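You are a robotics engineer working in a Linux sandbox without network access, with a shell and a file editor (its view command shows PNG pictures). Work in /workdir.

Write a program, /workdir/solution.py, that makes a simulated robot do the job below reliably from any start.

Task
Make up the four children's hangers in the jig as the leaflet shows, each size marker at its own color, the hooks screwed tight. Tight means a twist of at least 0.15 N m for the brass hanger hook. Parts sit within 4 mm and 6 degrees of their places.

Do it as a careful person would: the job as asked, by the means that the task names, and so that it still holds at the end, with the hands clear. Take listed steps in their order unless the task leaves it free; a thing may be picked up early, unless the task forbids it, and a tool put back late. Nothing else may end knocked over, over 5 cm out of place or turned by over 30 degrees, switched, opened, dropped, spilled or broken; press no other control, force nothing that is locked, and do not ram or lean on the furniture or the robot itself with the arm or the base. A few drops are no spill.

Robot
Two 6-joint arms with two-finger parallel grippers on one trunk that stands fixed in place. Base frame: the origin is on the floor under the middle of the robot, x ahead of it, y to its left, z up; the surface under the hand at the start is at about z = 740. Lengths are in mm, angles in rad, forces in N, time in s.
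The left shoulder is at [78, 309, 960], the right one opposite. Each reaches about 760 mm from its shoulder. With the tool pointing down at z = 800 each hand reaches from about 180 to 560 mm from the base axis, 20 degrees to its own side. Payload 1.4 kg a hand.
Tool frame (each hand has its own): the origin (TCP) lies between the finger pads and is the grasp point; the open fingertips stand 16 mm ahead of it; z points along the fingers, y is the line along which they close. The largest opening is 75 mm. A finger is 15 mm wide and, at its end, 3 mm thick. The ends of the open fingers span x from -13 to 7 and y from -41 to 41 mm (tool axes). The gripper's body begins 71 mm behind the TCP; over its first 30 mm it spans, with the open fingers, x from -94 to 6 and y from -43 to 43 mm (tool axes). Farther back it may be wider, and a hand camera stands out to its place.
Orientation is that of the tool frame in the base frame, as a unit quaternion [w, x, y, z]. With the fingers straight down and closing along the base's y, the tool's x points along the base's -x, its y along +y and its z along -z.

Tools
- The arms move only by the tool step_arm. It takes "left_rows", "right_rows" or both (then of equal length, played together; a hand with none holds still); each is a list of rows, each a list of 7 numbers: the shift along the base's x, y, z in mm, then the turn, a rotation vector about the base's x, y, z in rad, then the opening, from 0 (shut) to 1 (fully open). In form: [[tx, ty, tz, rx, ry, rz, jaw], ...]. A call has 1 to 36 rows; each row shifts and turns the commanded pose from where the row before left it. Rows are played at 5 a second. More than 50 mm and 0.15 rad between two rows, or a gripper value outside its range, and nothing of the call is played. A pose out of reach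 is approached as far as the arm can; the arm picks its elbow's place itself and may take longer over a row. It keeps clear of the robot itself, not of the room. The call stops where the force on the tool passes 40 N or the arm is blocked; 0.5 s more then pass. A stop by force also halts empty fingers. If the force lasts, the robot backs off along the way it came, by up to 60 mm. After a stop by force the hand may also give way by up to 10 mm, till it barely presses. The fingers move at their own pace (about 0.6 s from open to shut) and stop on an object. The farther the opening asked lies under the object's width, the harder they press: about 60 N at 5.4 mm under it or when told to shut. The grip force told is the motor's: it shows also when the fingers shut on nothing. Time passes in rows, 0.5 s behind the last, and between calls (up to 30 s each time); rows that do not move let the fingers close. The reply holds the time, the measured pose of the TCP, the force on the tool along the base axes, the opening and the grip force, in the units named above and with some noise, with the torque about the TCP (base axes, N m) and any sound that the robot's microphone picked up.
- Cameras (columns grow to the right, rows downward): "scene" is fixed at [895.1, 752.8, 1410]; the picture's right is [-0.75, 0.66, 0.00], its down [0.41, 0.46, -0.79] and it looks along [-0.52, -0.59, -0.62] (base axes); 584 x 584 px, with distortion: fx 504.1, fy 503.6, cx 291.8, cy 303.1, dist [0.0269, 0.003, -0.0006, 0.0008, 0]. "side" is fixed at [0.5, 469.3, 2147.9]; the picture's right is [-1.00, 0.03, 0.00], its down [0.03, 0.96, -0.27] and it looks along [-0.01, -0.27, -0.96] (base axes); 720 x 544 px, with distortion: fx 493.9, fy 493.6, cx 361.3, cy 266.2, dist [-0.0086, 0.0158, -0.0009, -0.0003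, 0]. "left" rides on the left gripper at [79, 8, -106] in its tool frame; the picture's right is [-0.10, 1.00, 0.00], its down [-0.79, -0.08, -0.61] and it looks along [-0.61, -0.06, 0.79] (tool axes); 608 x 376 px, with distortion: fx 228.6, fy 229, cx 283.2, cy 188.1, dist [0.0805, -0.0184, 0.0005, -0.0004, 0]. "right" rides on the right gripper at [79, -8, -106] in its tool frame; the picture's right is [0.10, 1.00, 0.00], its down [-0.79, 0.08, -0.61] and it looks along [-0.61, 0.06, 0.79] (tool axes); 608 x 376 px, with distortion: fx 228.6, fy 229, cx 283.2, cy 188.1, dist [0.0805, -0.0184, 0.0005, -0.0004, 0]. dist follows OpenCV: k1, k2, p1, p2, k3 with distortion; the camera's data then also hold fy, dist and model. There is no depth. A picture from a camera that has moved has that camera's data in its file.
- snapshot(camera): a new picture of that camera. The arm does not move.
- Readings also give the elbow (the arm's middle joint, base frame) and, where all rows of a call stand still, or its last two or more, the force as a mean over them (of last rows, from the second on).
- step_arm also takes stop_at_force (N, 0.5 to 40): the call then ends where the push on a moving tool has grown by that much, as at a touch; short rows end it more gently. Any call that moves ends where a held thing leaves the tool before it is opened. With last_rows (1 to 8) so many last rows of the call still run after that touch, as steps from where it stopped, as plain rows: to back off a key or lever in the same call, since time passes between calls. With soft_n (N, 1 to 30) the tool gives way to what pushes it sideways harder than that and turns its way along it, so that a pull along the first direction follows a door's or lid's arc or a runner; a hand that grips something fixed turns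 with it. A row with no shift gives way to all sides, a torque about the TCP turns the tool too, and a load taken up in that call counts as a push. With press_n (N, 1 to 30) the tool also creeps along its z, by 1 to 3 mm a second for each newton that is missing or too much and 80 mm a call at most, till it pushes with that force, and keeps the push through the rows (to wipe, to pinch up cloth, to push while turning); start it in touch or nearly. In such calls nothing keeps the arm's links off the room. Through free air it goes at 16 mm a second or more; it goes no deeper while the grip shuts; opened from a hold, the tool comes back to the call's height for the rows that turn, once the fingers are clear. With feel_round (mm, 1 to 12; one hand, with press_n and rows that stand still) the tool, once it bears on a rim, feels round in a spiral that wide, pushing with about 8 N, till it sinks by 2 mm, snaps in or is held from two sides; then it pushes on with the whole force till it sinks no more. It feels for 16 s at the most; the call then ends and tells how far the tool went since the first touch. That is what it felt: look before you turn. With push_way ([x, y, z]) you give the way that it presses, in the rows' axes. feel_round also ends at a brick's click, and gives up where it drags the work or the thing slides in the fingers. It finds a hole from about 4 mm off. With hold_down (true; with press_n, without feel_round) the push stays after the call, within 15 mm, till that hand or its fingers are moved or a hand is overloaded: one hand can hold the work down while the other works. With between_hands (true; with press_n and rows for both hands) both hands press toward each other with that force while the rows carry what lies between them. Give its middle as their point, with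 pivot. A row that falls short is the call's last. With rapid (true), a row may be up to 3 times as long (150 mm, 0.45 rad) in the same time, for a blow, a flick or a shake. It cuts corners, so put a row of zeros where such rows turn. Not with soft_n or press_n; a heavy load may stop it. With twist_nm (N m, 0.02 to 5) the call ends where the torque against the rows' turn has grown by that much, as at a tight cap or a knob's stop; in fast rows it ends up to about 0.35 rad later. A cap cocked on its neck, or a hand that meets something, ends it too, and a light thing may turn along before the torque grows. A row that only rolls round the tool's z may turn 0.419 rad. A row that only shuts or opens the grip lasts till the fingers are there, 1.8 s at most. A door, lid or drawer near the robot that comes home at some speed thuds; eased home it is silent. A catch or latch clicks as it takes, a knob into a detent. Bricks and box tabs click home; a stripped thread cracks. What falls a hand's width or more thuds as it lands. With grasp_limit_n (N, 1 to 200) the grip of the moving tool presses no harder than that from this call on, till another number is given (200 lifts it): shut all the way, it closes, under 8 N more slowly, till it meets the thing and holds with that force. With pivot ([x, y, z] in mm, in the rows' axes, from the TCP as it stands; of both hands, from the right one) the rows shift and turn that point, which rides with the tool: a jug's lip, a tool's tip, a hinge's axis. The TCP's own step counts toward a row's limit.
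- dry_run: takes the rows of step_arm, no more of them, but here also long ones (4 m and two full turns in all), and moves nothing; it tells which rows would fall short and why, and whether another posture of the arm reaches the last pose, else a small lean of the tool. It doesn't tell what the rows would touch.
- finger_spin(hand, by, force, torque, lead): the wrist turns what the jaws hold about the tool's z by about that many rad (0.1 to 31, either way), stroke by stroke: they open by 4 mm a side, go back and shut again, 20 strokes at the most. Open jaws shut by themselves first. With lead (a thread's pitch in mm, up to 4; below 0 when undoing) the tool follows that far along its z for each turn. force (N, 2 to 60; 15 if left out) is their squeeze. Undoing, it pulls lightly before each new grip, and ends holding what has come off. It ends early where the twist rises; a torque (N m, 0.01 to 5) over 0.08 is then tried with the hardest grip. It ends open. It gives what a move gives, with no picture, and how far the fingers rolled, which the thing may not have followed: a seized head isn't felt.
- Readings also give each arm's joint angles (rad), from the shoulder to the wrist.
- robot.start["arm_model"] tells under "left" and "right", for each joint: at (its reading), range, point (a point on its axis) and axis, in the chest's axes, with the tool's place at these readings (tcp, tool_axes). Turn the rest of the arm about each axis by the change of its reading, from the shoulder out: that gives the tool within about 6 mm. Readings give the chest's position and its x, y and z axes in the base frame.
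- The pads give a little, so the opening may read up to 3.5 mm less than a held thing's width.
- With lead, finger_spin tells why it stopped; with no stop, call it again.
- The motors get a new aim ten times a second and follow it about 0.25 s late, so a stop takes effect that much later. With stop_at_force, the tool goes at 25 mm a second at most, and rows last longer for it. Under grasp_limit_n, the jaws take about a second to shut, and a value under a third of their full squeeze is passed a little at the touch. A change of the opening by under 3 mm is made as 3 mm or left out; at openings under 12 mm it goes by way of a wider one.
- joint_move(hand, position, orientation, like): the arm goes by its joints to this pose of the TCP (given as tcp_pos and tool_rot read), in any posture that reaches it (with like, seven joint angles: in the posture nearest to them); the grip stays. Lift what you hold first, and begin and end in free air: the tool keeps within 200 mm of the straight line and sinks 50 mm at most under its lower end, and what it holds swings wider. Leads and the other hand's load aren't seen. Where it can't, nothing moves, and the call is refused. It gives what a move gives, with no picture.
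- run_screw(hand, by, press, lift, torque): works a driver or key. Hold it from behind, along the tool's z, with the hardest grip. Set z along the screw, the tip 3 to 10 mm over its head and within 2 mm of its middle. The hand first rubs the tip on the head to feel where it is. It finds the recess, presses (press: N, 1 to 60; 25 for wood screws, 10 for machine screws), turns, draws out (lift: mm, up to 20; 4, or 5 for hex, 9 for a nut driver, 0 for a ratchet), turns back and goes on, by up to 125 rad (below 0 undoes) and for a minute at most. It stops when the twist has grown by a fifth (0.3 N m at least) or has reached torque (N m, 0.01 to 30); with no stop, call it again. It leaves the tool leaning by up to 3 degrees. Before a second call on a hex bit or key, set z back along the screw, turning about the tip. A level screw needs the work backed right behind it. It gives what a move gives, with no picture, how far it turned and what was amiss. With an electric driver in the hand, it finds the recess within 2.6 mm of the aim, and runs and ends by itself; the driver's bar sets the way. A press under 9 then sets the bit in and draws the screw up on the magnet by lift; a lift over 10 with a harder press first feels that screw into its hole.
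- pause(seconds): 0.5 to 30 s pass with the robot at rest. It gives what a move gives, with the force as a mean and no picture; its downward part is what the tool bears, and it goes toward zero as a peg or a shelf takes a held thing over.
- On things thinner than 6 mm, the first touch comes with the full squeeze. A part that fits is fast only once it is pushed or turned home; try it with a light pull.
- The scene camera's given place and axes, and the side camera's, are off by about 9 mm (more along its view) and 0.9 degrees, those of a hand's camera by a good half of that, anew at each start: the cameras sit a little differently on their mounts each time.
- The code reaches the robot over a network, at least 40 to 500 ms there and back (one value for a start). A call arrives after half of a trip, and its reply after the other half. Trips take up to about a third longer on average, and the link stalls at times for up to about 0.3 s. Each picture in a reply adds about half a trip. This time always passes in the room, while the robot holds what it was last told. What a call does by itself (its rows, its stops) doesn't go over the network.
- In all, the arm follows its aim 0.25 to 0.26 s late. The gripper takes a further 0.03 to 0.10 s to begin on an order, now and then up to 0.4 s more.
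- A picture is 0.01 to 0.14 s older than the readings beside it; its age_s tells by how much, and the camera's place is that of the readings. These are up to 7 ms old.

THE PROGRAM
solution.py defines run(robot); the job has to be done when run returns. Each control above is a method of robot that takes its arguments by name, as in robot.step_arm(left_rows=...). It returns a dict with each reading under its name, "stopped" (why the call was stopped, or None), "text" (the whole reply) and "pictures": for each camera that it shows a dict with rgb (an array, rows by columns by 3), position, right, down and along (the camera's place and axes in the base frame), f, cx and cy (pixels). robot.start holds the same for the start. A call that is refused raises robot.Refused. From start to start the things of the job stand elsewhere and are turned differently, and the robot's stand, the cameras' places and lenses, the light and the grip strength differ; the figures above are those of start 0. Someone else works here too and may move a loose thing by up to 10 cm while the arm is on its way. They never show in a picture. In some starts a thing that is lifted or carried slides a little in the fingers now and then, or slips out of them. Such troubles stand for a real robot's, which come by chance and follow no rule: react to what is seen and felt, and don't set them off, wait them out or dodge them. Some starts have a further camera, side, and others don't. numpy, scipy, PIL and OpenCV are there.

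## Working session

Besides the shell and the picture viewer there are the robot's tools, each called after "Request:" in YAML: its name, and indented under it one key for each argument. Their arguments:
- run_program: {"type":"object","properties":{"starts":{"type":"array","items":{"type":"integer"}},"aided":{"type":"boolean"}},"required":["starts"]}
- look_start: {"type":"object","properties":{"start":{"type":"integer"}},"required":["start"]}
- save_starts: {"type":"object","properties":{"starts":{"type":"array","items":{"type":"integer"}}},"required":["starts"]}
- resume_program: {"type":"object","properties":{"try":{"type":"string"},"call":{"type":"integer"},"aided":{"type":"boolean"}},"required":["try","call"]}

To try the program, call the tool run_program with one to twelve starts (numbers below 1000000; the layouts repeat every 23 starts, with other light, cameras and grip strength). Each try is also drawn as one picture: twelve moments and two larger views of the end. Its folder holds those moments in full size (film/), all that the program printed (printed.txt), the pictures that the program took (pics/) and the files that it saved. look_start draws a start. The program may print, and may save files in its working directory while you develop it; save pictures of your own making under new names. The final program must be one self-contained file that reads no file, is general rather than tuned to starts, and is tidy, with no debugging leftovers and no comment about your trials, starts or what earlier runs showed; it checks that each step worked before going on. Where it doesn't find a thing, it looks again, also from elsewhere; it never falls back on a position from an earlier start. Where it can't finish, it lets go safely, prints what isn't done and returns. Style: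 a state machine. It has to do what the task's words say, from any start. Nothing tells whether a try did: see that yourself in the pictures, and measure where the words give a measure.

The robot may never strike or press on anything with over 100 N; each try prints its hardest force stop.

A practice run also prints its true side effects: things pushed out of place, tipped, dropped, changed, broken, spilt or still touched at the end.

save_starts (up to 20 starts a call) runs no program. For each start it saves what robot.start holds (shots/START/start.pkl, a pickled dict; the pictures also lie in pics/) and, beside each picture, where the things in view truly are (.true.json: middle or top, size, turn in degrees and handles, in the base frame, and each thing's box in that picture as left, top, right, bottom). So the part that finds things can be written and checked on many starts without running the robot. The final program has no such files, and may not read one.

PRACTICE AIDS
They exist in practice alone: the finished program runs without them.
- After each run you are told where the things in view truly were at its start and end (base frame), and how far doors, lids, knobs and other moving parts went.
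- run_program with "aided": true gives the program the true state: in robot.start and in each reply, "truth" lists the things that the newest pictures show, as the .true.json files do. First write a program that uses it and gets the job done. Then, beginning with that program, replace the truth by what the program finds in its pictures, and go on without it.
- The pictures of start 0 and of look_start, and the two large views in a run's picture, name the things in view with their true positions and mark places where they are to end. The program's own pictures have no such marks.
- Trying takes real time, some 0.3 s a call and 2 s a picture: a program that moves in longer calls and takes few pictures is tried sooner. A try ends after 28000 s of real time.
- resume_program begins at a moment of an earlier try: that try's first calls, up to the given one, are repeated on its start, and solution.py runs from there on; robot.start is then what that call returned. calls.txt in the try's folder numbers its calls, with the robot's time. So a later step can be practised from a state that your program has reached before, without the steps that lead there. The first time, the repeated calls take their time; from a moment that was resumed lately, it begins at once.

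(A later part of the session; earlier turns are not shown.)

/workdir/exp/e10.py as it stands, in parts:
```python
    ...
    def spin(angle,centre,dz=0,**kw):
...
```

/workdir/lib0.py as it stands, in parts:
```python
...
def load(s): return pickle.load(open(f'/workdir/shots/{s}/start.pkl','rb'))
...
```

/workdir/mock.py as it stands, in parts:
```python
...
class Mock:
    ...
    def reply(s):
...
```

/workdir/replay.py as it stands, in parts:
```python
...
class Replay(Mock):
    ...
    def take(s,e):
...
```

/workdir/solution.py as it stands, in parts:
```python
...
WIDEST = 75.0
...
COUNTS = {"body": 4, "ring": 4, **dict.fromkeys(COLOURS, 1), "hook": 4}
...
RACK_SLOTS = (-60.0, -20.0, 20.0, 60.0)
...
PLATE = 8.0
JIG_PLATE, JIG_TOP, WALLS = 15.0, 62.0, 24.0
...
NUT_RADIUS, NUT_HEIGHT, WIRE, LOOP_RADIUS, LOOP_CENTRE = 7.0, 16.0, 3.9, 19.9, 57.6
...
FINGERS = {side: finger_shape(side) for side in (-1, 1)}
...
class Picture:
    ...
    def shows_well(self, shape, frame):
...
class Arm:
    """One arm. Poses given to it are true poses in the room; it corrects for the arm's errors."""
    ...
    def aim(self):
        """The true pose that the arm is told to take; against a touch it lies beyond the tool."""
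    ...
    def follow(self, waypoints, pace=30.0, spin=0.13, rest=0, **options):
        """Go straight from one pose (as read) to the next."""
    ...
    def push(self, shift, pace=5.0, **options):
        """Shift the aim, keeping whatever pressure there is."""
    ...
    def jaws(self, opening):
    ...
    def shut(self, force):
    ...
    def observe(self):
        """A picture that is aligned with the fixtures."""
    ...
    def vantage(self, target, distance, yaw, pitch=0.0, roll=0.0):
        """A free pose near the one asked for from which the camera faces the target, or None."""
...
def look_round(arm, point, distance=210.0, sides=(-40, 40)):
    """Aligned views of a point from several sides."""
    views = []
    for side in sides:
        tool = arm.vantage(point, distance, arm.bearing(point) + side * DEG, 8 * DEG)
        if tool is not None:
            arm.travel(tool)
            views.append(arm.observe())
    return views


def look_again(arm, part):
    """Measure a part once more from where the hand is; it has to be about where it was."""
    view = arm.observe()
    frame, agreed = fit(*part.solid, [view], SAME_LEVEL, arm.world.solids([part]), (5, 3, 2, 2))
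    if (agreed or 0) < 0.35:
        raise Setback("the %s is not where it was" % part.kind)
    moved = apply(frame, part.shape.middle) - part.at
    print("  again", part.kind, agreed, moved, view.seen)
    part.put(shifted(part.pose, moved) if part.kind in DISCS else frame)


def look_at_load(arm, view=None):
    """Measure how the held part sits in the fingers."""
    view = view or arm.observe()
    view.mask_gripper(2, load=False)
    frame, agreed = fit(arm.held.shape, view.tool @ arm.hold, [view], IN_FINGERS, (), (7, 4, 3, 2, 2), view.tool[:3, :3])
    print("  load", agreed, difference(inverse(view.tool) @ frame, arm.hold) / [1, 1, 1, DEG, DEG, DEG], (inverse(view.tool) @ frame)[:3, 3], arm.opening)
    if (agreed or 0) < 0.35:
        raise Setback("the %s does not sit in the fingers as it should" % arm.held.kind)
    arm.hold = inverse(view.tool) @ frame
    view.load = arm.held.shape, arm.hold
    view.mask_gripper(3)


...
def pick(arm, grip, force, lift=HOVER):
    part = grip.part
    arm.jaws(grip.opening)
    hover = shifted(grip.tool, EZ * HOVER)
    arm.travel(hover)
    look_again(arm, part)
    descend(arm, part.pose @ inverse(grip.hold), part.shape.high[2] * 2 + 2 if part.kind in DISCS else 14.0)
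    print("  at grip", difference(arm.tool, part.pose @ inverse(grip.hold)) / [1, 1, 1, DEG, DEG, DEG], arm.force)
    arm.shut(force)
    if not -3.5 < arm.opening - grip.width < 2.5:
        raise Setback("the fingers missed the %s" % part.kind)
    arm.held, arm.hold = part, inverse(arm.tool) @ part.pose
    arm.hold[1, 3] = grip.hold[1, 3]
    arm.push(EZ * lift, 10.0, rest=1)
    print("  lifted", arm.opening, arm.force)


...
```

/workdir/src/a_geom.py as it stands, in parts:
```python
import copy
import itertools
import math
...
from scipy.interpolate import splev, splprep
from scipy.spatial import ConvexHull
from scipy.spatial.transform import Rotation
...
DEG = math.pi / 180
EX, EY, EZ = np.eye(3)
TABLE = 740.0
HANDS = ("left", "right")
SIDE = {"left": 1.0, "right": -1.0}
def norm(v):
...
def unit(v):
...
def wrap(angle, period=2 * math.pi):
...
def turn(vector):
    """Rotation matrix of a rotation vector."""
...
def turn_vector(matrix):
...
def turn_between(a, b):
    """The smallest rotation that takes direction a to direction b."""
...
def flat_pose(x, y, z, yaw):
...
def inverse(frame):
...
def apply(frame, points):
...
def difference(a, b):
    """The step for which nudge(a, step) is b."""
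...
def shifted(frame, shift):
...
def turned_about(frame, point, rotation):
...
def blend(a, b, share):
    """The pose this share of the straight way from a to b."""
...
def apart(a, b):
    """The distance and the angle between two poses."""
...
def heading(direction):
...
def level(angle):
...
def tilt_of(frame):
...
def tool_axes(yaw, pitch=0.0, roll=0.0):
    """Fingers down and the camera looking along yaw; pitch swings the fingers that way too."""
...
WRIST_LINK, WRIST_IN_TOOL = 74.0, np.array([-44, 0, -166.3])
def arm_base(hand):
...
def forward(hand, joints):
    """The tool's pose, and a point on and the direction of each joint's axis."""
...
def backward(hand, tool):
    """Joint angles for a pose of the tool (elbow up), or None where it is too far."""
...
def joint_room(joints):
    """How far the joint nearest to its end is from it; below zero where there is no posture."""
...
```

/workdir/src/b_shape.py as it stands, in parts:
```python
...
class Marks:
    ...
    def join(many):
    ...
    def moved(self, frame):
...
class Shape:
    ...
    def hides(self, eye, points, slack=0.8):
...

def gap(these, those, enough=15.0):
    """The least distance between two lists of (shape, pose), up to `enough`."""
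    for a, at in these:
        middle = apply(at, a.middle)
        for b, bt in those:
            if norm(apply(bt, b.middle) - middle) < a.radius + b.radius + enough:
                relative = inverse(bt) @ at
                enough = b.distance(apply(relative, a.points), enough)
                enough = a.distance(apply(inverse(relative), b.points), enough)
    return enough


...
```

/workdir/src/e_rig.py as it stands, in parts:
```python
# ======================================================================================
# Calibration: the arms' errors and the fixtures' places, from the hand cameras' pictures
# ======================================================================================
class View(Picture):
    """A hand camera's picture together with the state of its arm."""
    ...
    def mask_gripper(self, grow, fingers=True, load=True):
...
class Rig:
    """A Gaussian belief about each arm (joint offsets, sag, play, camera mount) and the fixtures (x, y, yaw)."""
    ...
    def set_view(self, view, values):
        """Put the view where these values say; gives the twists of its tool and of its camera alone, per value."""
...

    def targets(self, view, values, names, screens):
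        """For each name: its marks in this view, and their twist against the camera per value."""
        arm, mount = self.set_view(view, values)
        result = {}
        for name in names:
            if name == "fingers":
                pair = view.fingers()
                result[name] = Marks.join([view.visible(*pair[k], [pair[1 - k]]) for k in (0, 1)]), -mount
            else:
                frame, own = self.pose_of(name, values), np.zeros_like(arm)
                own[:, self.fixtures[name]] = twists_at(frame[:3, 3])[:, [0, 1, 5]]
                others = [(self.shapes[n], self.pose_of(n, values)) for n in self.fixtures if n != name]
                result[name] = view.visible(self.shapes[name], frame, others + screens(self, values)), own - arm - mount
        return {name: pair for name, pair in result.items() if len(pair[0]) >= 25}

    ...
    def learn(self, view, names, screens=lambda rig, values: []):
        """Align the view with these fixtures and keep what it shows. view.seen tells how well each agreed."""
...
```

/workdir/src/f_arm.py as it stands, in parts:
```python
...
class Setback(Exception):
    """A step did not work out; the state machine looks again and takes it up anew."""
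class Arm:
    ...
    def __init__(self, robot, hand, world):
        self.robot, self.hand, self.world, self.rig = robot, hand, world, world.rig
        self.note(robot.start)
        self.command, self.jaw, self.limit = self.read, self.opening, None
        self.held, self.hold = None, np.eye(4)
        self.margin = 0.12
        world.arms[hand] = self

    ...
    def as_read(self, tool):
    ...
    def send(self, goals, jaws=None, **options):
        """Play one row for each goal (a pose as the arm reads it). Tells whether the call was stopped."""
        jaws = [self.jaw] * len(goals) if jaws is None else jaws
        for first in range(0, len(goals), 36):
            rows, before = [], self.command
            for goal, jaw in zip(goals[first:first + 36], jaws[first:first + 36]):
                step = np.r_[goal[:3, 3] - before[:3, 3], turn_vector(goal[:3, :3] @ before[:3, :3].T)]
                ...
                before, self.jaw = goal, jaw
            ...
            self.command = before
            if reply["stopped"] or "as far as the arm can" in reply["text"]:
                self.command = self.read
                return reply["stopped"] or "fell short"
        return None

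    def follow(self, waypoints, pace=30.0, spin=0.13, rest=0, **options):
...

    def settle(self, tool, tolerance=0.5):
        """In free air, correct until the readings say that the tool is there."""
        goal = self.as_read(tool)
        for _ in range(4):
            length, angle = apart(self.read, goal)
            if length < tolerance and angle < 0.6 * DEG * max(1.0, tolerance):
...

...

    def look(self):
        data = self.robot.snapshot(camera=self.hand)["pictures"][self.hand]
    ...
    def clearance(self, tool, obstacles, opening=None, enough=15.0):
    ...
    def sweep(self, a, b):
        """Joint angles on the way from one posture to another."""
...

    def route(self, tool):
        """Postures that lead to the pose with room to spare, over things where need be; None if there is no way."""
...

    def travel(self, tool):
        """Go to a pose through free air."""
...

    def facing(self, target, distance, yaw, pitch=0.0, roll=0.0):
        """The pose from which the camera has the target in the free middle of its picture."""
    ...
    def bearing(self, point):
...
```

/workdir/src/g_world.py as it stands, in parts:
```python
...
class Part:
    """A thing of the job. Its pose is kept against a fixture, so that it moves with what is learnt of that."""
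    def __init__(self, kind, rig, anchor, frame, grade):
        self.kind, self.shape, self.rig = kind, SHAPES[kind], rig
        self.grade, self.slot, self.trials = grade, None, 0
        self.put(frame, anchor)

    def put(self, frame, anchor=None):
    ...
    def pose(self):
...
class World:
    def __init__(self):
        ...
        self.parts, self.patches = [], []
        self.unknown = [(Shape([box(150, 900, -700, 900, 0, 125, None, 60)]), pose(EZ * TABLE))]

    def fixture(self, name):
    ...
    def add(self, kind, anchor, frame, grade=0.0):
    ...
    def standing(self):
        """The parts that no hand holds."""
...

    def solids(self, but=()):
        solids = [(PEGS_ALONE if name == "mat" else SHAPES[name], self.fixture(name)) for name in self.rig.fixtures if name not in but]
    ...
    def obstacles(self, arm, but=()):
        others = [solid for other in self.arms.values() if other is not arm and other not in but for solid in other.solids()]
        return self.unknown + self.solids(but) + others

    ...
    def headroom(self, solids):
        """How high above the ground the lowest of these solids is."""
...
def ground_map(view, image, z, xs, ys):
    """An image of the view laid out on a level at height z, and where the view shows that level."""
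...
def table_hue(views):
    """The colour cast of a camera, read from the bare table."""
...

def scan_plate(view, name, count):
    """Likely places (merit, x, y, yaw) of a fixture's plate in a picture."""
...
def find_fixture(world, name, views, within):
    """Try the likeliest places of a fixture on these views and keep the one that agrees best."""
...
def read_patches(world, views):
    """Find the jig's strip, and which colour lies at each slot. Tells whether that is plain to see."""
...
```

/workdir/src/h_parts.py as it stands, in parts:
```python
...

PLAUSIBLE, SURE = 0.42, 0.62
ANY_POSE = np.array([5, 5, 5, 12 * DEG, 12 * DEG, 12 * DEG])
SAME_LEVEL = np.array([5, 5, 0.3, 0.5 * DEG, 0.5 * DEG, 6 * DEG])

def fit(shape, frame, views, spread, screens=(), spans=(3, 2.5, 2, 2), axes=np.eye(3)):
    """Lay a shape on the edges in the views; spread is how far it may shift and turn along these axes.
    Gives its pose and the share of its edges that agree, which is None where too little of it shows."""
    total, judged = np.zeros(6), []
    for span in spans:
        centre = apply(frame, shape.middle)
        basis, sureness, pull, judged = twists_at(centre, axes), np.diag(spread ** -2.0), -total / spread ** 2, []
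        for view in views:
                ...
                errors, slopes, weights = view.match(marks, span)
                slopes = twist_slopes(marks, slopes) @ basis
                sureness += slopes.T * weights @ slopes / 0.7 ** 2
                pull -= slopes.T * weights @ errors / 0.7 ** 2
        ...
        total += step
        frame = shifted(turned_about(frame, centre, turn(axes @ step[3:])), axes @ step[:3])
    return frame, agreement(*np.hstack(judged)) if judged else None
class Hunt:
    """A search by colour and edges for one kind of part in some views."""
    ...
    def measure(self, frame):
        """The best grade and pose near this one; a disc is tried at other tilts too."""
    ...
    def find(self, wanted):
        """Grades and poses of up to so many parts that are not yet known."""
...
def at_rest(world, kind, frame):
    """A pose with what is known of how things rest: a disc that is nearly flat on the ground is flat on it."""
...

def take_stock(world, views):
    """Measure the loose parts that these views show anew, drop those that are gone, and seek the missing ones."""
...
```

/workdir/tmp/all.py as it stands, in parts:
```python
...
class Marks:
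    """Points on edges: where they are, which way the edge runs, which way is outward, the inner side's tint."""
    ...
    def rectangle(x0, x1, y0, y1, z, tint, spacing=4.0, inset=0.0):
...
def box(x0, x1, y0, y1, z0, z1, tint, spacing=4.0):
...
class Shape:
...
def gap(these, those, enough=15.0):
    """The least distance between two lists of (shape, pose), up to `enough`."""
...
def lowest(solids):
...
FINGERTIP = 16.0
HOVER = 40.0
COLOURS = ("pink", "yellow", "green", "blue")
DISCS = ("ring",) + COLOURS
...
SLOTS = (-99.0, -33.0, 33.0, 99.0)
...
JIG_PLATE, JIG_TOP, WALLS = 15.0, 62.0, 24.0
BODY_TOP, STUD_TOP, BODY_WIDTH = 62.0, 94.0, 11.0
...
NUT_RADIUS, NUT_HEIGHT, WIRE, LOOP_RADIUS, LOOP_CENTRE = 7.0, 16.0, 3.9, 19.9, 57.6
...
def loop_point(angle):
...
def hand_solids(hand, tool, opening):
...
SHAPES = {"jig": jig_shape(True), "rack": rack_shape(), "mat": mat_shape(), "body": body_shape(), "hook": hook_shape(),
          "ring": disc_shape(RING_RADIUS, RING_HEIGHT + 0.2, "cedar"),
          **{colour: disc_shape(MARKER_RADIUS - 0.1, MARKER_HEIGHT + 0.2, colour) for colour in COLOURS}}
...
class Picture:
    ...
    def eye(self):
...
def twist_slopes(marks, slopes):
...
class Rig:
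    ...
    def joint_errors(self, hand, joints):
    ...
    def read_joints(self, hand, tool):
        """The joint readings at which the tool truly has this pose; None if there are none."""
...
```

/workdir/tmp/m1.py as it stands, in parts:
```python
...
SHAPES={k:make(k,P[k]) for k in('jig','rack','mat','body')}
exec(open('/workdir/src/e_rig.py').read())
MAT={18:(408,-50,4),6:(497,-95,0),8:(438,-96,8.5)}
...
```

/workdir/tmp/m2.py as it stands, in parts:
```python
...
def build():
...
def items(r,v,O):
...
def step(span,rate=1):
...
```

```bash
cd /workdir && cp -r src tmp/src_ctx3 && python3 - <<'E'
import re
def sub(f,a,b,n=1):
    s=open(f).read(); assert s.count(a)>=1,(f,a); open(f,'w').write(s.replace(a,b) if n==0 else s.replace(a,b,n))
# fit with edge bias
sub('src/h_parts.py','''    total, judged = np.zeros(6), []
    for span in spans:
        centre = apply(frame, shape.middle)
        basis, sureness''','''    total, spread, judged = np.zeros(7), np.r_[spread, BLUR], []
    for span in spans:
        centre = apply(frame, shape.middle)
        basis, sureness''')
sub('src/h_parts.py','''                slopes = twist_slopes(marks, slopes) @ basis
''','''                errors, slopes = errors + total[6], np.c_[twist_slopes(marks, slopes) @ basis, np.ones(len(marks))]
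''')
sub('src/h_parts.py','turn(axes @ step[3:]))','turn(axes @ step[3:6]))')
sub('src/h_parts.py','''PLAUSIBLE, SURE = 0.42, 0.62
''','''PLAUSIBLE, SURE = 0.42, 0.62
BLUR = 0.25  # so many pixels all edges may seem to lie too far out or in
''')
# world
sub('src/g_world.py','''        self.unknown = [(Shape([box(150, 900, -700, 900, 0, 125, None, 60)]), pose(EZ * TABLE))]
''','''        self.keep_out = [(Shape([box(150, 900, -700, 900, 0, 125, None, 60)]), pose(EZ * TABLE))]
        self.edge, self.last_loss = None, None
''')
sub('src/g_world.py','return self.unknown + self.solids(but) + others','return self.keep_out + self.solids(but) + others')
sub('src/g_world.py','''    def solids(self, but=()):''','''    def loose(self, kind=None):
        return [part for part in self.standing() if part.slot is None and kind in (None, part.kind)]

    def stack(self, slot):
        """The parts of one hanger, from the body up."""
        return sorted([part for part in self.standing() if part.slot == slot], key=lambda part: part.at[2])

    def lose(self, part, near):
        self.parts.remove(part)
        self.last_loss = near

    def footprint(self, name, spacing=10.0):
        low, high = SHAPES[name].low, SHAPES[name].high
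        return apply(self.fixture(name), Marks.rectangle(low[0], high[0], low[1], high[1], 0, "any", spacing).at)

    def mark_bounds(self, views):
        """The table's near edge, and a bound on the right beyond which a wall may stand."""
        rims = np.vstack([self.footprint(name) for name in ("rack", "mat")])
        self.edge = table_edge(views, rims[:, 0].min())
        wall = min([-390, rims[:, 1].min() - 60] + [part.at[1] - 75 for part in self.parts])
        self.keep_out = [(Shape([box(150, 900, wall - 100, wall, 0, 600, None, 200)]), pose(EZ * TABLE))]

    def solids(self, but=()):''')
sub('src/g_world.py','''def scan_plate(view''','''def table_edge(views, farthest):
    """The x at which the table begins: where the floor gives way to it, at the latest under the fixtures."""
    xs, ys = np.arange(140, farthest + 9, 3.0), np.arange(-150, 520, 10.0)
    rises, counts = 0.0, 0.5
    for view in views:
        bright, shown = ground_map(view, np.log(view.smooth.mean(2) + 8), TABLE, xs, ys)
        shown = shown[6:] & shown[:-6]
        rises, counts = rises + np.clip(bright[6:] - bright[:-6], -0.2, 0.8) * shown, counts + shown
    merit = (rises / counts).mean(1)
    return xs[3:-3][merit > 0.85 * merit.max()].max() if merit.max() > 0.2 else farthest


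def scan_plate(view''')
# arm
sub('src/f_arm.py','''            if reply["stopped"] or "as far as the arm can" in reply["text"]:
                self.command = self.read
                return reply["stopped"] or "fell short"
        return None
''','''            stop = reply["stopped"] or ("fell short" if "as far as the arm can" in reply["text"] else None)
            if stop:
                trace("  stopped", self.hand, stop)
                self.command = self.read
            if self.held and self.jaw == 0 and (self.opening < self.width - max(1.6, 0.2 * self.width) or "left the" in (stop or "")):
                part, self.held = self.held, None
                self.world.lose(part, self.tool[:3, 3])
                raise Setback("the %s slipped out of the fingers" % part.kind)
            if stop:
                return stop
        return None
''')
sub('src/f_arm.py','''        self.held, self.hold = None, np.eye(4)
''','''        self.held, self.hold, self.width = None, np.eye(4), 0.0
''')
sub('src/f_arm.py','self.command, self.jaw, self.limit = self.read, self.opening, None','self.command, self.jaw = self.read, self.opening')
sub('src/f_arm.py','''    def settle(self, tool, tolerance=0.5):
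        """In free air, correct until the readings say that the tool is there."""
        goal = self.as_read(tool)
        for _ in range(4):
''','''    def spin(self, point, angle, feed=0.0, **options):
        """Turn about the upright through a point, rising by feed."""
        start, count = self.aim, math.ceil(abs(angle) / 0.14)
        shares = np.arange(1, count + 1) / count
        return self.send([self.as_read(shifted(turned_about(start, point, turn(EZ * angle * s)), EZ * feed * s)) for s in shares], **options)

    def settle(self, tool, tolerance=0.5, tries=4):
        """In free air, correct until the readings say that the tool is there."""
        goal = self.as_read(tool)
        for _ in range(tries):
''')
sub('src/f_arm.py','''    def look(self):''','''    def take(self, part, hold):
        self.held, self.hold, self.width = part, hold, self.opening

    def twist(self):
        """The torque about the fingers' axis, from the last joint alone, whose friction is the least."""
        axes = self.read[:3, :3]
        return float(axes[:, 2] @ (self.moment + np.cross(-axes @ WRIST_IN_TOOL / 1000, self.force)))

    def look(self):''')
s=open('src/f_arm.py').read()
a=s.index('    def route(self, tool):'); b=s.index('    def travel(self, tool):')
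s=s[:a]+'''    def detours(self, here, tool):
        """Lists of postures to go by: none, then higher and higher ones, then such as come in from the side."""
        yield []
        floor = max(here[2, 3], tool[2, 3])
        for aside, height in itertools.product((None,) + tuple(range(8)), (0, 30, 60, 100, 140, 190)):
            shift = np.zeros(3) if aside is None else 75 * level(self.bearing(tool[:3, 3]) + math.pi + aside * 135 * DEG)
            stops = [self.raised(p, floor + height - p[2, 3]) for p in (here, shifted(tool, shift))]
            yield stops if aside is None else stops + [self.raised(shifted(tool, shift), 5)]
            if aside is not None:
                yield [self.raised(shifted(here, shift), 5), self.raised(shifted(here, shift), floor + height - here[2, 3]),
                       self.raised(tool, floor + height - tool[2, 3])]

    def route(self, tool):
        """Postures that lead to the pose with room to spare; None if there is no way."""
        obstacles = self.world.obstacles(self)
        start, end = backward(self.hand, self.command), self.rig.read_joints(self.hand, tool)
        if start is None or joint_room(end) < 0:
            return None
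        here = self.aim
        first, last = self.clearance(here, obstacles), self.clearance(tool, obstacles)

        def free(joints):
            at = forward(self.hand, joints + self.rig.joint_errors(self.hand, joints))[0]
            wanted = min(12.0, first - 1 + 0.15 * apart(at, here)[0], last - 1 + 0.15 * apart(at, tool)[0])
            return self.clearance(at, obstacles, enough=max(wanted, 1.0)) >= wanted

        for stops in self.detours(here, tool):
            if all(stop is not None for stop in stops):
                stops = [start] + stops + [end]
                way = [joints for a, b in zip(stops, stops[1:]) for joints in self.sweep(a, b)]
                if all(map(free, way[::3] + way[1::3] + way[2::3])):
                    return way
        return None

'''+s[b:]
s=s.replace('''    def facing(self, target''','''    def park(self):
        home = pose((230, 100 + 380 * SIDE[self.hand], 1000), tool_axes(0))
        if apart(self.aim, home)[0] > 20:
            self.travel(home)

    def make_way(self, point):
        """Have the other arm leave the place where this one is to work."""
        for other in self.world.arms.values():
            if other is not self and SIDE[other.hand] * (other.tool[1, 3] - point[1]) < 330:
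                other.park()

    def facing(self, target''')
open('src/f_arm.py','w').write(s)
E
cat > src/i_grips.py <<'E'


# ======================================================================================
# Ways to take hold of a part, and places to bring it to
# ======================================================================================

SQUEEZE = {"body": 45.0, "hook": 50.0, "ring": 30.0, **dict.fromkeys(COLOURS, 25.0)}
HOOK_ON_ITS_SIDE = np.array([EZ, EX, EY]).T


class Grip:
    """The tool's pose in a part's frame, the opening to come with, and the width that the fingers will meet.

    A firm grip keeps the part as it was taken; one that is not firm is made with the fingertips on the ground."""

    def __init__(self, local, opening, width, cost, firm=True):
        self.local, self.hold = local, inverse(local)
        self.opening, self.width, self.cost, self.firm = opening, width, cost, firm


def pad_at(point, axes, depth):
    """The tool's pose with this point between its pads, so far behind the fingertips."""
    return pose(point - axes @ (-0.5, 0, FINGERTIP - depth), axes)


def way_in(tool):
    """The direction, as upright as can be, along which open fingers pass what is between them."""
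    return unit(EZ - tool[2, 1] * tool[:3, 1])


def face_grips():
    """A body by its faces, below the stud."""
    for flip, pitch, aside in itertools.product((0, math.pi), (0, 8, 16, 24, 32, 38), (0, 12)):
        local = pad_at(level(flip) * -aside + EZ * (BODY_TOP - 7), tool_axes(flip, pitch * DEG), 6)
        yield Grip(local, 28.0, BODY_WIDTH, pitch / 8 + aside / 6)


def shoulder_grips():
    """A body that lies flat, across one shoulder."""
    for face, side, flip, pitch in itertools.product((1, -1), (1, -1), (0, math.pi), (0, 15, 30)):
        along = unit((side, 0, -0.36))
        axes = np.array([along, np.cross(EY * face, along), EY * face]).T @ tool_axes(flip, pitch * DEG)
        yield Grip(pad_at(np.array([side * 52, 0, 34.0]), axes, 3.5), 42.0, 25.0, pitch / 10)


def rim_grips(shape):
    """A disc from above, across its rim, with the fingertips near the lower face."""
    radius, half = shape.high[0], shape.high[2]
    for yaw, pitch, raised in itertools.product(np.arange(0, 360, 15) * DEG, (0, 10, 20, 28, 35), (0, 2)):
        local = pad_at(EZ * (min(0.0, 6.0 - half) + raised), tool_axes(yaw, pitch * DEG), 3.3 + 0.02 * pitch)
        for spare in (16, 9):
            yield Grip(local, 2 * radius + spare, 2 * radius, pitch / 10 + raised + (16 - spare) / 5)


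def barrel_grips(shape):
    """A disc that lies on its rim; the more the tool leans along its axis, the better it can be stood up."""
    for face, yaw, pitch in itertools.product((0, math.pi), np.arange(0, 360, 15) * DEG, (54, 62, -54, -62, 76, -76, 90)):
        local = pad_at(np.zeros(3), turn(EX * face) @ tool_axes(yaw, pitch * DEG), 5)
        yield Grip(local, 2 * shape.high[0] + 12, 2 * shape.high[0], (abs(pitch) - 54) / 5)


def loop_grips(pitches=(8, 15, 22, 30)):
    """A hook from its far end, with the top of the loop flat between the pads."""
    for flip, pitch in itertools.product((0, math.pi), pitches):
        yield Grip(pad_at(loop_point(math.pi / 2), tool_axes(flip, pitch * DEG), 14), 26.0, WIRE, pitch / 6)


def nut_grips():
    """A hook that lies flat, by its nut."""
    for face, flip, pitch, lean in itertools.product((0, math.pi), (0, math.pi), range(-20, 41, 10), (0, -9, 9, -17, 17)):
        axes = turn(EZ * face) @ HOOK_ON_ITS_SIDE @ turn(EX * lean * DEG) @ tool_axes(flip, pitch * DEG)
        for depth, spare in itertools.product((5.5, 4, 2.7), (13, 8)):
            cost = abs(pitch) / 14 + abs(lean) / 8 + (5.5 - depth) / 2 + (13 - spare) / 5
            yield Grip(pad_at(EZ * NUT_HEIGHT / 2, axes, depth), 2 * NUT_RADIUS + spare, 2 * NUT_RADIUS, cost)


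def wire_grips(frame, ground):
    """A hook that lies flat, by the wire of its loop."""
    for angle, flip, pitch in itertools.product(np.arange(-10, 220, 15) * DEG, (0, math.pi), (0, 15, 28, 36, 42)):
        point, ahead = apply(frame, [loop_point(angle), loop_point(angle + 0.1)])
        tool = pad_at(point, tool_axes(heading(ahead - point) + flip, pitch * DEG), 1)
        tool[2, 3] += ground(point) + 0.5 - lowest(hand_solids("left", tool, 0)[:2])
        if point[2] - ground(point) < 12:
            yield Grip(inverse(frame) @ tool, 19.0, WIRE, 8 + pitch / 14 + abs(angle - 3) / 2, firm=False)


def upright(part):
    return tilt_of(part.pose) < (6 if part.kind in DISCS else 20) * DEG


def mounting_grips(kind):
    return list(face_grips() if kind == "body" else loop_grips() if kind == "hook" else rim_grips(SHAPES[kind]))


def offering_grips(kind):
    """Grips that leave a mounting grip free for the other hand."""
    return list(shoulder_grips() if kind == "body" else nut_grips() if kind == "hook" else [])


def carrying_grips(world, part):
    if part.kind in DISCS:
        return list(rim_grips(part.shape) if tilt_of(part.pose) < 50 * DEG else barrel_grips(part.shape))
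    if part.kind == "hook":
        return list(loop_grips((0, 8, 15, 22, 30, 36))) + list(nut_grips()) + list(wire_grips(part.pose, world.ground))
    return offering_grips(part.kind)


def strain(arm, tool):
    """A cost for a pose that is awkward for the arm; infinite where it is out of reach."""
    joints = backward(arm.hand, tool)
    if joint_room(joints) < arm.margin or arm.room(tool) < arm.margin:
        return np.inf
    return 0.35 * abs(joints[5]) + 0.1 / (arm.room(tool) + 0.02)


def cheapest(options, extra):
    """Of (cost, option) pairs, the option whose cost plus extra(option) is the least; None if all are infinite."""
    best = np.inf, None
    for cost, option in sorted(options, key=lambda pair: pair[0]):
        if cost >= best[0]:
            break
        best = min(best, (cost + extra(option), option), key=lambda pair: pair[0])
    return best[1]


def crowding(arm, tool, opening, obstacles, width=None, heights=(0, 12, HOVER)):
    """A cost for how little room the hand has when it comes in to this pose."""
    poses = [shifted(tool, way_in(tool) * height) for height in heights]
    fingers = [] if width is None else hand_solids(arm.hand, tool, (opening + width) / 2)[:2]
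    if arm.room(poses[-1]) < arm.margin or arm.world.headroom(hand_solids(arm.hand, tool, opening) + fingers) < 0.3:
        return np.inf
    free = gap(fingers, obstacles, 5.0) + 1
    for at in poses:
        free = gap(hand_solids(arm.hand, at, opening), obstacles, free) if free > 0.5 else free
    return 0.12 * (6.0 - free) ** 2 if free > 0.5 else np.inf


def best_grip(arm, part, grips, usable=lambda grip: True):
    """The cheapest grip that the arm can reach with room round the fingers, or None. After a miss, others get a turn."""
    obstacles, frame = arm.world.keep_out + arm.world.solids([part]), part.pose
    whims = np.random.default_rng(part.trials).random(len(grips)) * min(part.trials, 3)

    def extra(grip):
        cost = crowding(arm, frame @ grip.local, grip.opening, obstacles, grip.width)
        return cost if cost < np.inf and usable(grip) else np.inf

    downward = [(grip, whim) for grip, whim in zip(grips, whims) if frame[2, :3] @ grip.local[:3, 2] < -0.6]
    return cheapest([(grip.cost + whim + strain(arm, frame @ grip.local), grip) for grip, whim in downward], extra)


def slot_poses(world, slot):
    return [world.fixture("jig") @ flat_pose(SLOTS[slot], 0, JIG_PLATE, side * math.pi / 2) for side in (1, -1)]


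def mounting_pose(arm, kind, hold, slot):
    """The tool's pose with a body seated in its slot, or another part just touching the stud; None if there is none."""
    world = arm.world
    if kind == "body":
        frames = slot_poses(world, slot)
    else:
        frames = [world.stack(slot)[0].pose @ flat_pose(0, 0, STUD_TOP - SHAPES[kind].low[2], yaw) for yaw in np.arange(0, 360, 15) * DEG]
    obstacles = world.solids(world.stack(slot))

    def extra(tool):
        if kind == "hook":
            poses = [turned_about(tool, apply(tool, hold[:3, 3]), turn(-EZ * angle * DEG)) for angle in (0, 45, 90, 135)]
            return max(strain(arm, at) + crowding(arm, at, 30.0, obstacles, heights=(0, 15)) for at in poses)
        return crowding(arm, tool, 2 * SHAPES[kind].high[1] + 12, obstacles, heights=(0, 50) if kind == "body" else (-28, 0, 30))

    tools = [frame @ inverse(hold) for frame in frames]
    return cheapest([(strain(arm, tool), tool) for tool in tools], extra)


def free_spots(world, part):
    """Level places that both arms reach and where the part has room, the best first."""
    spots = np.array([(x, y, TABLE) for x in np.arange(world.edge + 45, 520, 12) for y in np.arange(-200, 200, 12)])
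    radius = min(part.shape.radius, 45) + 6
    ground = world.ground(spots[:, None] + radius * np.array([level(k * math.pi / 6) for k in range(12)]))
    spots[:, 2] = ground.max(1)
    things = np.vstack([apply(frame, shape.points) for shape, frame in world.solids([part])])
    room = cKDTree(things[things[:, 2] > world.ground(things, 1.0) + 1, :2]).query(spots[:, :2])[0] - radius
    reach = np.max([np.linalg.norm((spots - arm_base(hand))[:, :2], axis=1) for hand in HANDS], 0)
    costs = np.maximum(reach - 400, 0) / 25 + np.maximum(45 - room, 0) / 10 + np.maximum(world.edge + 90 - spots[:, 0], 0) / 25
    chosen = []
    for k in np.argsort(costs):
        if np.ptp(ground[k]) == 0 and spots[k, 2] < TABLE + JIG_PLATE and room[k] > 3 and len(chosen) < 10:
            chosen += [spots[k]] if all(norm(spots[k] - other) > 30 for other in chosen) else []
    return chosen


def resting_axes(part, hold):
    """Costs and tool axes for putting a part down: upright, nearly so that it tips upright, or as it lay."""
    axis = tool_axes(0) @ hold[:3, 2]
    righting = turn_vector(turn_between(-axis if part.kind in DISCS and axis[2] < 0 else axis, EZ))
    shortfalls = () if part.kind == "body" else (0, 10, 18, 26) if part.kind in DISCS and norm(righting) > 36 * DEG else (0,)
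    options = [(short / 4, turn(righting - unit(righting) * short * DEG) @ tool_axes(0)) for short in shortfalls]
    return options + [(20.0, part.pose[:3, :3] @ hold[:3, :3].T)]


def resting_pose(arm, part, hold, opening, spots):
    """The tool's pose for putting a part down at one of these spots, or None."""
    obstacles, options = arm.world.keep_out + arm.world.solids([part]), []
    for (rank, spot), (cost, axes), yaw in itertools.product(enumerate(spots), resting_axes(part, hold), np.arange(0, 360, 20) * DEG):
        frame = pose(rotation=turn(EZ * yaw) @ axes @ hold[:3, :3])
        centre = apply(frame, part.shape.middle)
        frame[:3, 3] = spot - (centre[0], centre[1], lowest([(part.shape, frame)]) - 0.5)
        if tilt_of(frame) > 60 * DEG and tilt_of(frame) < 120 * DEG:
            cost += 3 * abs(frame[:3, 0 if part.kind == "body" else 2] @ level(heading(spot - arm_base("right")) + math.pi / 2))
        tool = frame @ inverse(hold)
        options.append((cost + 0.5 * rank + strain(arm, tool), tool))

    def extra(tool):
        if gap([(part.shape, tool @ hold)], obstacles, 4.0) < (0 if part.kind == "body" else 4):
            return np.inf
        return crowding(arm, shifted(tool, EZ), opening, obstacles)

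    return cheapest(options, extra)


def meeting(giver, taker, kind, hold, slot):
    """Where the giver holds a part out, and the grip with which the taker then takes it; None if they cannot."""
    world, random, best = giver.world, np.random.default_rng(0), (-np.inf, None)
    own = hand_solids(giver.hand, inverse(hold), 45.0)
    grips = [grip for grip in mounting_grips(kind) if grip.cost < 2.1 and gap(own, hand_solids(taker.hand, grip.local, grip.opening)) > 8]
    grips = [grip for grip in grips if mounting_pose(taker, kind, grip.hold, slot) is not None]
    for _ in range(2500 * bool(grips)):
        tool = pose(random.uniform((world.edge + 70, -70, 830), (460, 70, 960)), tool_axes(*random.uniform((-1.3, -0.8, -0.8), (2.8, 1.2, 0.8))))
        grip = grips[random.integers(len(grips))]
        other = tool @ hold @ grip.local
        rooms = [joint_room(backward(arm.hand, at)) for arm, at in ((giver, tool), (taker, other), (taker, other @ pose(-EZ * HOVER)))]
        merit = min(0.45, *rooms) - tool[2, 3] / 700 - 0.25 * max(tool[2, 2], other[2, 2])
        if min(rooms) > 0.2 and merit > best[0]:
            solids = hand_solids(giver.hand, tool, 45.0) + hand_solids(taker.hand, other, grip.opening) + [(SHAPES[kind], tool @ hold)]
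            if min(world.headroom(solids), gap(solids, world.solids(), 25.0)) >= 25:
                best = merit, (tool, grip)
    return best[1]
E
sed -i 's/from scipy.spatial import ConvexHull/from scipy.spatial import ConvexHull, cKDTree/' src/a_geom.py
```

```text
(no output)
```

```bash
cd /workdir && python3 - <<'E'
import pickle
L=pickle.load(open('runs/016_start18/log.pkl','rb'))
e=[e for e in L if e.get('stopped')][0]
print({k:v for k,v in e.items() if k not in('kw','pictures','truth')})
E
cat > src/j_skills.py <<'E'


# ======================================================================================
# Looking closely, picking up, passing on and putting down
# ======================================================================================

AS_TAKEN = np.array([1.5, 0.3, 0.5, 0.7 * DEG, 1.5 * DEG, 0.7 * DEG])
SLID = np.array([5, 0.5, 5, 3 * DEG, 12 * DEG, 3 * DEG])
WIDE_SPANS = (10, 7, 4, 3, 2, 2)


def look_round(arm, point, distance=210.0, sides=(-40, 40)):
    """Aligned views of a point from several sides."""
    views = []
    arm.make_way(point)
    for side in sorted(sides, key=lambda s: abs(wrap(arm.bearing(point) + s * DEG - heading(-arm.tool[:3, 0])))):
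        tool = arm.vantage(point, distance, arm.bearing(point) + side * DEG, 8 * DEG)
        if tool is not None and arm.route(tool) is not None:
            arm.travel(tool)
            views.append(arm.observe())
    return views


def look_again(arm, part):
    """Measure a part once more from where the hand is; it has to be about where it was."""
    view = arm.observe()
    spread = SAME_LEVEL / (6 if part.kind == "body" else 1)
    frame, agreed = fit(*part.solid, [view], spread, arm.world.solids([part]), (5, 3, 2, 2))
    trace("  again", part.kind, agreed, apply(frame, part.shape.middle) - part.at, view.seen)
    if (agreed or 0) < 0.35:
        raise Setback("the %s is not where it was" % part.kind)
    part.put(shifted(part.pose, apply(frame, part.shape.middle) - part.at) if part.kind in DISCS else frame)


def look_at_load(arm, spread=AS_TAKEN):
    """Measure how the held part sits in the fingers, allowing for its having slid. Gives the view."""
    view = arm.observe()
    view.mask_gripper(2, load=False)
    shape, frame, axes = arm.held.shape, view.tool @ arm.hold, view.tool[:3, :3]
    fits = [fit(shape, frame, [view], spread, (), (4, 3, 2, 2), axes), fit(shape, frame, [view], SLID, (), WIDE_SPANS, axes)]
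    if (fits[0][1] or 0) < 0.5:
        fits += [fit(shape, turned_about(frame, view.tool[:3, 3], turn(axes[:, 1] * angle * DEG)), [view], SLID, (), WIDE_SPANS, axes)
                 for angle in (-12, 12, -25, 25)]
    trace("  load", arm.held.kind, arm.opening, [(round(q or 0, 2), show_in(view.tool, frame, f)) for f, q in fits[:2]], len(fits))
    frame, agreed = max(fits, key=lambda result: (result[1] or 0) + 0.12 * (result is fits[0]))
    if (agreed or 0) < 0.3:
        raise Setback("the %s does not sit in the fingers as it should" % arm.held.kind)
    arm.hold = inverse(view.tool) @ frame
    view.load = shape, arm.hold
    view.mask_gripper(3)
    return view


def descend(arm, tool, height):
    """Come in to a pose; the last piece begins from a corrected place."""
    above = shifted(tool, way_in(tool) * height)
    arm.line(above)
    arm.settle(above, 0.7)
    if arm.push(-way_in(tool) * height, 4.0, rest=1) or apart(arm.tool, tool)[0] > 5.5:
        raise Setback("something is in the way of the fingers")
    arm.settle(tool, 0.8, 2)


def grasp(arm, part, grip, frame):
    """Shut the fingers on a part that has this pose, and make sure that they hold it."""
    missed = inverse(arm.tool) @ frame @ grip.local
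    arm.shut(SQUEEZE[part.kind])
    trace("  grasp", part.kind, missed[:3, 3], arm.opening, arm.force)
    if not max(1.8, grip.width - 3.5) < arm.opening < grip.width + 2.5:
        raise Setback("the fingers missed the %s" % part.kind)
    arm.take(part, shifted(grip.hold, missed[:3, 3] * (1, 0, 1)))


def pick(arm, part, grip):
    tool = part.pose @ grip.local
    trace("pick", arm.hand, part.kind, part.at, round(tilt_of(part.pose) / DEG), round(grip.cost, 1), tool[:3, 2], grip.opening)
    arm.make_way(part.at)
    arm.jaws(grip.opening)
    arm.travel(shifted(tool, way_in(tool) * HOVER))
    look_again(arm, part)
    descend(arm, part.pose @ grip.local, 18.0)
    if not grip.firm:
        arm.push(-EZ * 2.5)
    grasp(arm, part, grip, part.pose)
    arm.push(way_in(tool) * (HOVER if grip.firm else 2 * HOVER), 10.0, rest=1)
    if grip.firm:
        look_at_load(arm)


def let_go(arm, anchor, slot=None, spare=14.0):
    part, frame, arm.held = arm.held, arm.tool @ arm.hold, None
    part.put(frame, anchor)
    part.slot = slot
    arm.jaws(arm.opening + spare)


def back_off(arm, height=HOVER):
    """Lift the hand straight out, as far as the arm can."""
    way = way_in(arm.aim)
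    heights = [up for up in np.linspace(0, height, 9) if arm.room(shifted(arm.aim, way * up)) > 0.02]
    arm.line(shifted(arm.aim, way * max(heights, default=0)), 12.0, rest=1)


def set_down(arm, firm=True):
    """Put the held part on a free spot, upright if that can be done."""
    world, part = arm.world, arm.held
    tool = resting_pose(arm, part, arm.hold, arm.opening + 14, free_spots(world, part))
    if tool is None:
        raise Setback("there is no place to put the %s down" % part.kind)
    trace("set down", part.kind, tool[:3, 3], tool[:3, 2], round(tilt_of(tool @ arm.hold) / DEG))
    frame = tool @ arm.hold
    arm.make_way(tool[:3, 3])
    arm.travel(shifted(tool, way_in(tool) * (HOVER if firm else 2 * HOVER)))
    if firm:
        look_at_load(arm)
        tool = shifted(tool, EZ * (lowest([(part.shape, frame)]) - lowest([(part.shape, tool @ arm.hold)])))
    descend(arm, tool if firm else shifted(tool, EZ * 2), 8.0)
    let_go(arm, "mat")
    part.put(at_rest(world, part.kind, part.pose))
    back_off(arm)


def other_hand_error(view, arm):
    """The small shift from where the arm's fingers are believed to be to where this view shows them."""
    fingers = Group([(FINGERS[side], pose(EY * side * arm.opening / 2)) for side in (-1, 1)])
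    frame, agreed = fit(fingers, arm.tool, [view], np.array([4, 4, 4] + [0.5 * DEG] * 3), [], (8, 5, 3, 2, 2))
    trace("  other hand", agreed, frame[:3, 3] - arm.tool[:3, 3])
    return (frame[:3, 3] - arm.tool[:3, 3]) * ((agreed or 0) > 0.4)


def hand_over(giver, taker, tool, grip):
    """Pass the held part from hand to hand, and measure from the side how the taker has it."""
    part = giver.held
    trace("hand over", tool[:3, 3], tool[:3, 2], (tool @ giver.hold @ grip.local)[:3, 2])
    giver.make_way(tool[:3, 3])
    giver.travel(tool)
    taker.jaws(grip.opening)
    before = giver.tool @ giver.hold @ grip.local @ pose(-EZ * 28)
    taker.travel(before)
    taker.settle(before, 1.0)
    view = look_at_load(giver)
    frame = shifted(giver.tool @ giver.hold, -other_hand_error(view, taker))
    taker.line(frame @ grip.local, 6.0)
    taker.settle(frame @ grip.local, 1.0, 2)
    grasp(taker, part, grip, frame)
    giver.held = None
    giver.jaws(giver.opening + 22)
    giver.line(giver.aim @ pose(-EZ * 35), 10.0)
    giver.jaws(WIDEST)
    view = giver.observe()
    fingers = shifted(taker.tool, other_hand_error(view, taker))
    frame, agreed = fit(part.shape, fingers @ taker.hold, [view], SLID / 2, hand_solids(taker.hand, fingers, taker.opening), WIDE_SPANS[1:], fingers[:3, :3])
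    trace("  from the side", agreed, show_in(fingers, fingers @ taker.hold, frame))
    if (agreed or 0) > 0.4:
        taker.hold = inverse(fingers) @ frame
    giver.park()


def rake(arm, part):
    """Draw a hook that lies beyond reach nearer, with the shut fingers in its loop. Tells whether there was a way."""
    world, base, options = arm.world, arm_base(arm.hand) * (1, 1, 0), []
    centre = apply(part.pose, EZ * LOOP_CENTRE) * (1, 1, 0)
    obstacles, floor = world.keep_out + world.solids([part]), float(world.ground(centre))
    gap_way = unit(part.pose[:3, :3] @ (0.5, 0, -0.87))
    for swing, length in itertools.product(range(-60, 61, 15), (30, 50, 75, 100, 130)):
        way = level(arm.bearing(centre) + math.pi + swing * DEG)
        track = centre + np.outer(np.linspace(0, length + 8, 12), way)
        gain = norm(centre - base) - norm(track[-1] - base)
        if (world.ground(track, 10) <= floor).all() and gain > 15:
            for pitch, roll in itertools.product((25, 35, 43, 50, 56), (0, 90, -90)):
                tool = pad_at(centre + way * 7, tool_axes(arm.bearing(centre), pitch * DEG) @ turn(EZ * roll * DEG), 0)
                tool[2, 3] += floor + 0.5 - lowest(hand_solids(arm.hand, tool, 0)[:2])
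                options.append((pitch / 10 - gain / 20 + 4 * max(0, way @ gap_way - 0.5) + strain(arm, tool), (tool, way * length)))
    best = cheapest(options, lambda o: max(crowding(arm, shifted(o[0], o[1] * share), 0.0, obstacles, heights=(0,)) for share in (0, 0.5, 1)))
    if best is None:
        return False
    tool, stroke = best
    trace("rake", tool[:3, 3], tool[:3, 2], stroke)
    arm.shut(20)
    arm.travel(shifted(tool, EZ * 30))
    arm.settle(shifted(tool, EZ * 30), 1.0)
    before = part.at
    look_again(arm, part)
    tool = shifted(tool, (part.at - before) * (1, 1, 0))
    arm.line(shifted(tool, EZ * 8))
    arm.settle(shifted(tool, EZ * 8), 0.8)
    arm.line(shifted(tool, -EZ * 2.5), 4.0, rest=1)
    arm.line(shifted(tool, stroke - EZ * 2.5), 6.0, rest=1)
    arm.line(shifted(tool, stroke * (1 - 6 / norm(stroke)) + EZ * HOVER), 10.0)
    part.put(shifted(part.pose, stroke))
    return True
E
cat > src/k_jig.py <<'E'


# ======================================================================================
# Drawing the jig to where the left hand can turn a hook over each of its slots
# ======================================================================================

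def distance_to_boxes(points, places, half):
    """For each place (x, y, yaw) of a rectangle, how near the nearest of the points is."""
    dx, dy = points[:, 0] - places[:, :1], points[:, 1] - places[:, 1:2]
    cos, sin = np.cos(places[:, 2:]), np.sin(places[:, 2:])
    return np.hypot(np.maximum(np.abs(dx * cos + dy * sin) - half[0], 0), np.maximum(np.abs(dy * cos - dx * sin) - half[1], 0)).min(1)


def better_jig_place(world):
    """A pose worth drawing the jig to; None if it stands well enough."""
    frame = world.fixture("jig")
    now = np.array([frame[0, 3], frame[1, 3], heading(frame[:3, 0])])
    things = np.vstack([apply(part.pose, part.shape.points[::len(part.shape.points) // 25 + 1]) for part in world.loose()])
    rims = np.vstack([world.footprint("rack"), world.footprint("mat"), things])

    def plate_room(places):
        return distance_to_boxes(rims, places, SHAPES["jig"].high)

    def drawback(places):
        studs = places[:, None, :2] + np.array(SLOTS)[:, None] * np.c_[np.cos(places[:, 2]), np.sin(places[:, 2])][:, None]
        reach = np.linalg.norm(studs - arm_base("left")[:2], axis=2)
        margin, overhang = places[:, 0] - world.edge, world.edge - studs[..., 0].min(1)
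        faults = [(reach.max(1) - 405) / 10, (230 - reach.min(1)) / 10, (70 - margin) / 5, (overhang - 0.25 * margin + 25) / 18,
                  (12 - plate_room(places)) / 5, (45 - distance_to_boxes(things, places, (105, 130))) / 16]
        return (np.maximum(faults, 0) ** 2).sum(0)

    def blocked(place):
        return np.inf if plate_room(np.linspace(now, place, 16)).min() < min(5.0, plate_room(now[None])[0] - 1) else 0.0

    options = []
    for swing in np.arange(-75, 76, 7.5) * DEG:
        places = np.array([(x, y, now[2] + swing) for x in np.arange(280, 500, 8) for y in np.arange(80, 340, 8)])
        costs = drawback(places) + np.linalg.norm(places[:, :2] - now[:2], axis=1) / 100 + abs(swing) / (30 * DEG)
        options += [pair for pair in zip(costs, places) if pair[0] < drawback(now[None])[0] - 2] if costs.min() < np.inf else []
    best = cheapest(options, blocked)
    trace("jig at", now / (1, 1, DEG), drawback(now[None]), "to", None if best is None else (best / (1, 1, DEG), drawback(best[None])), "edge", world.edge)
    return None if best is None else flat_pose(best[0], best[1], TABLE, best[2])

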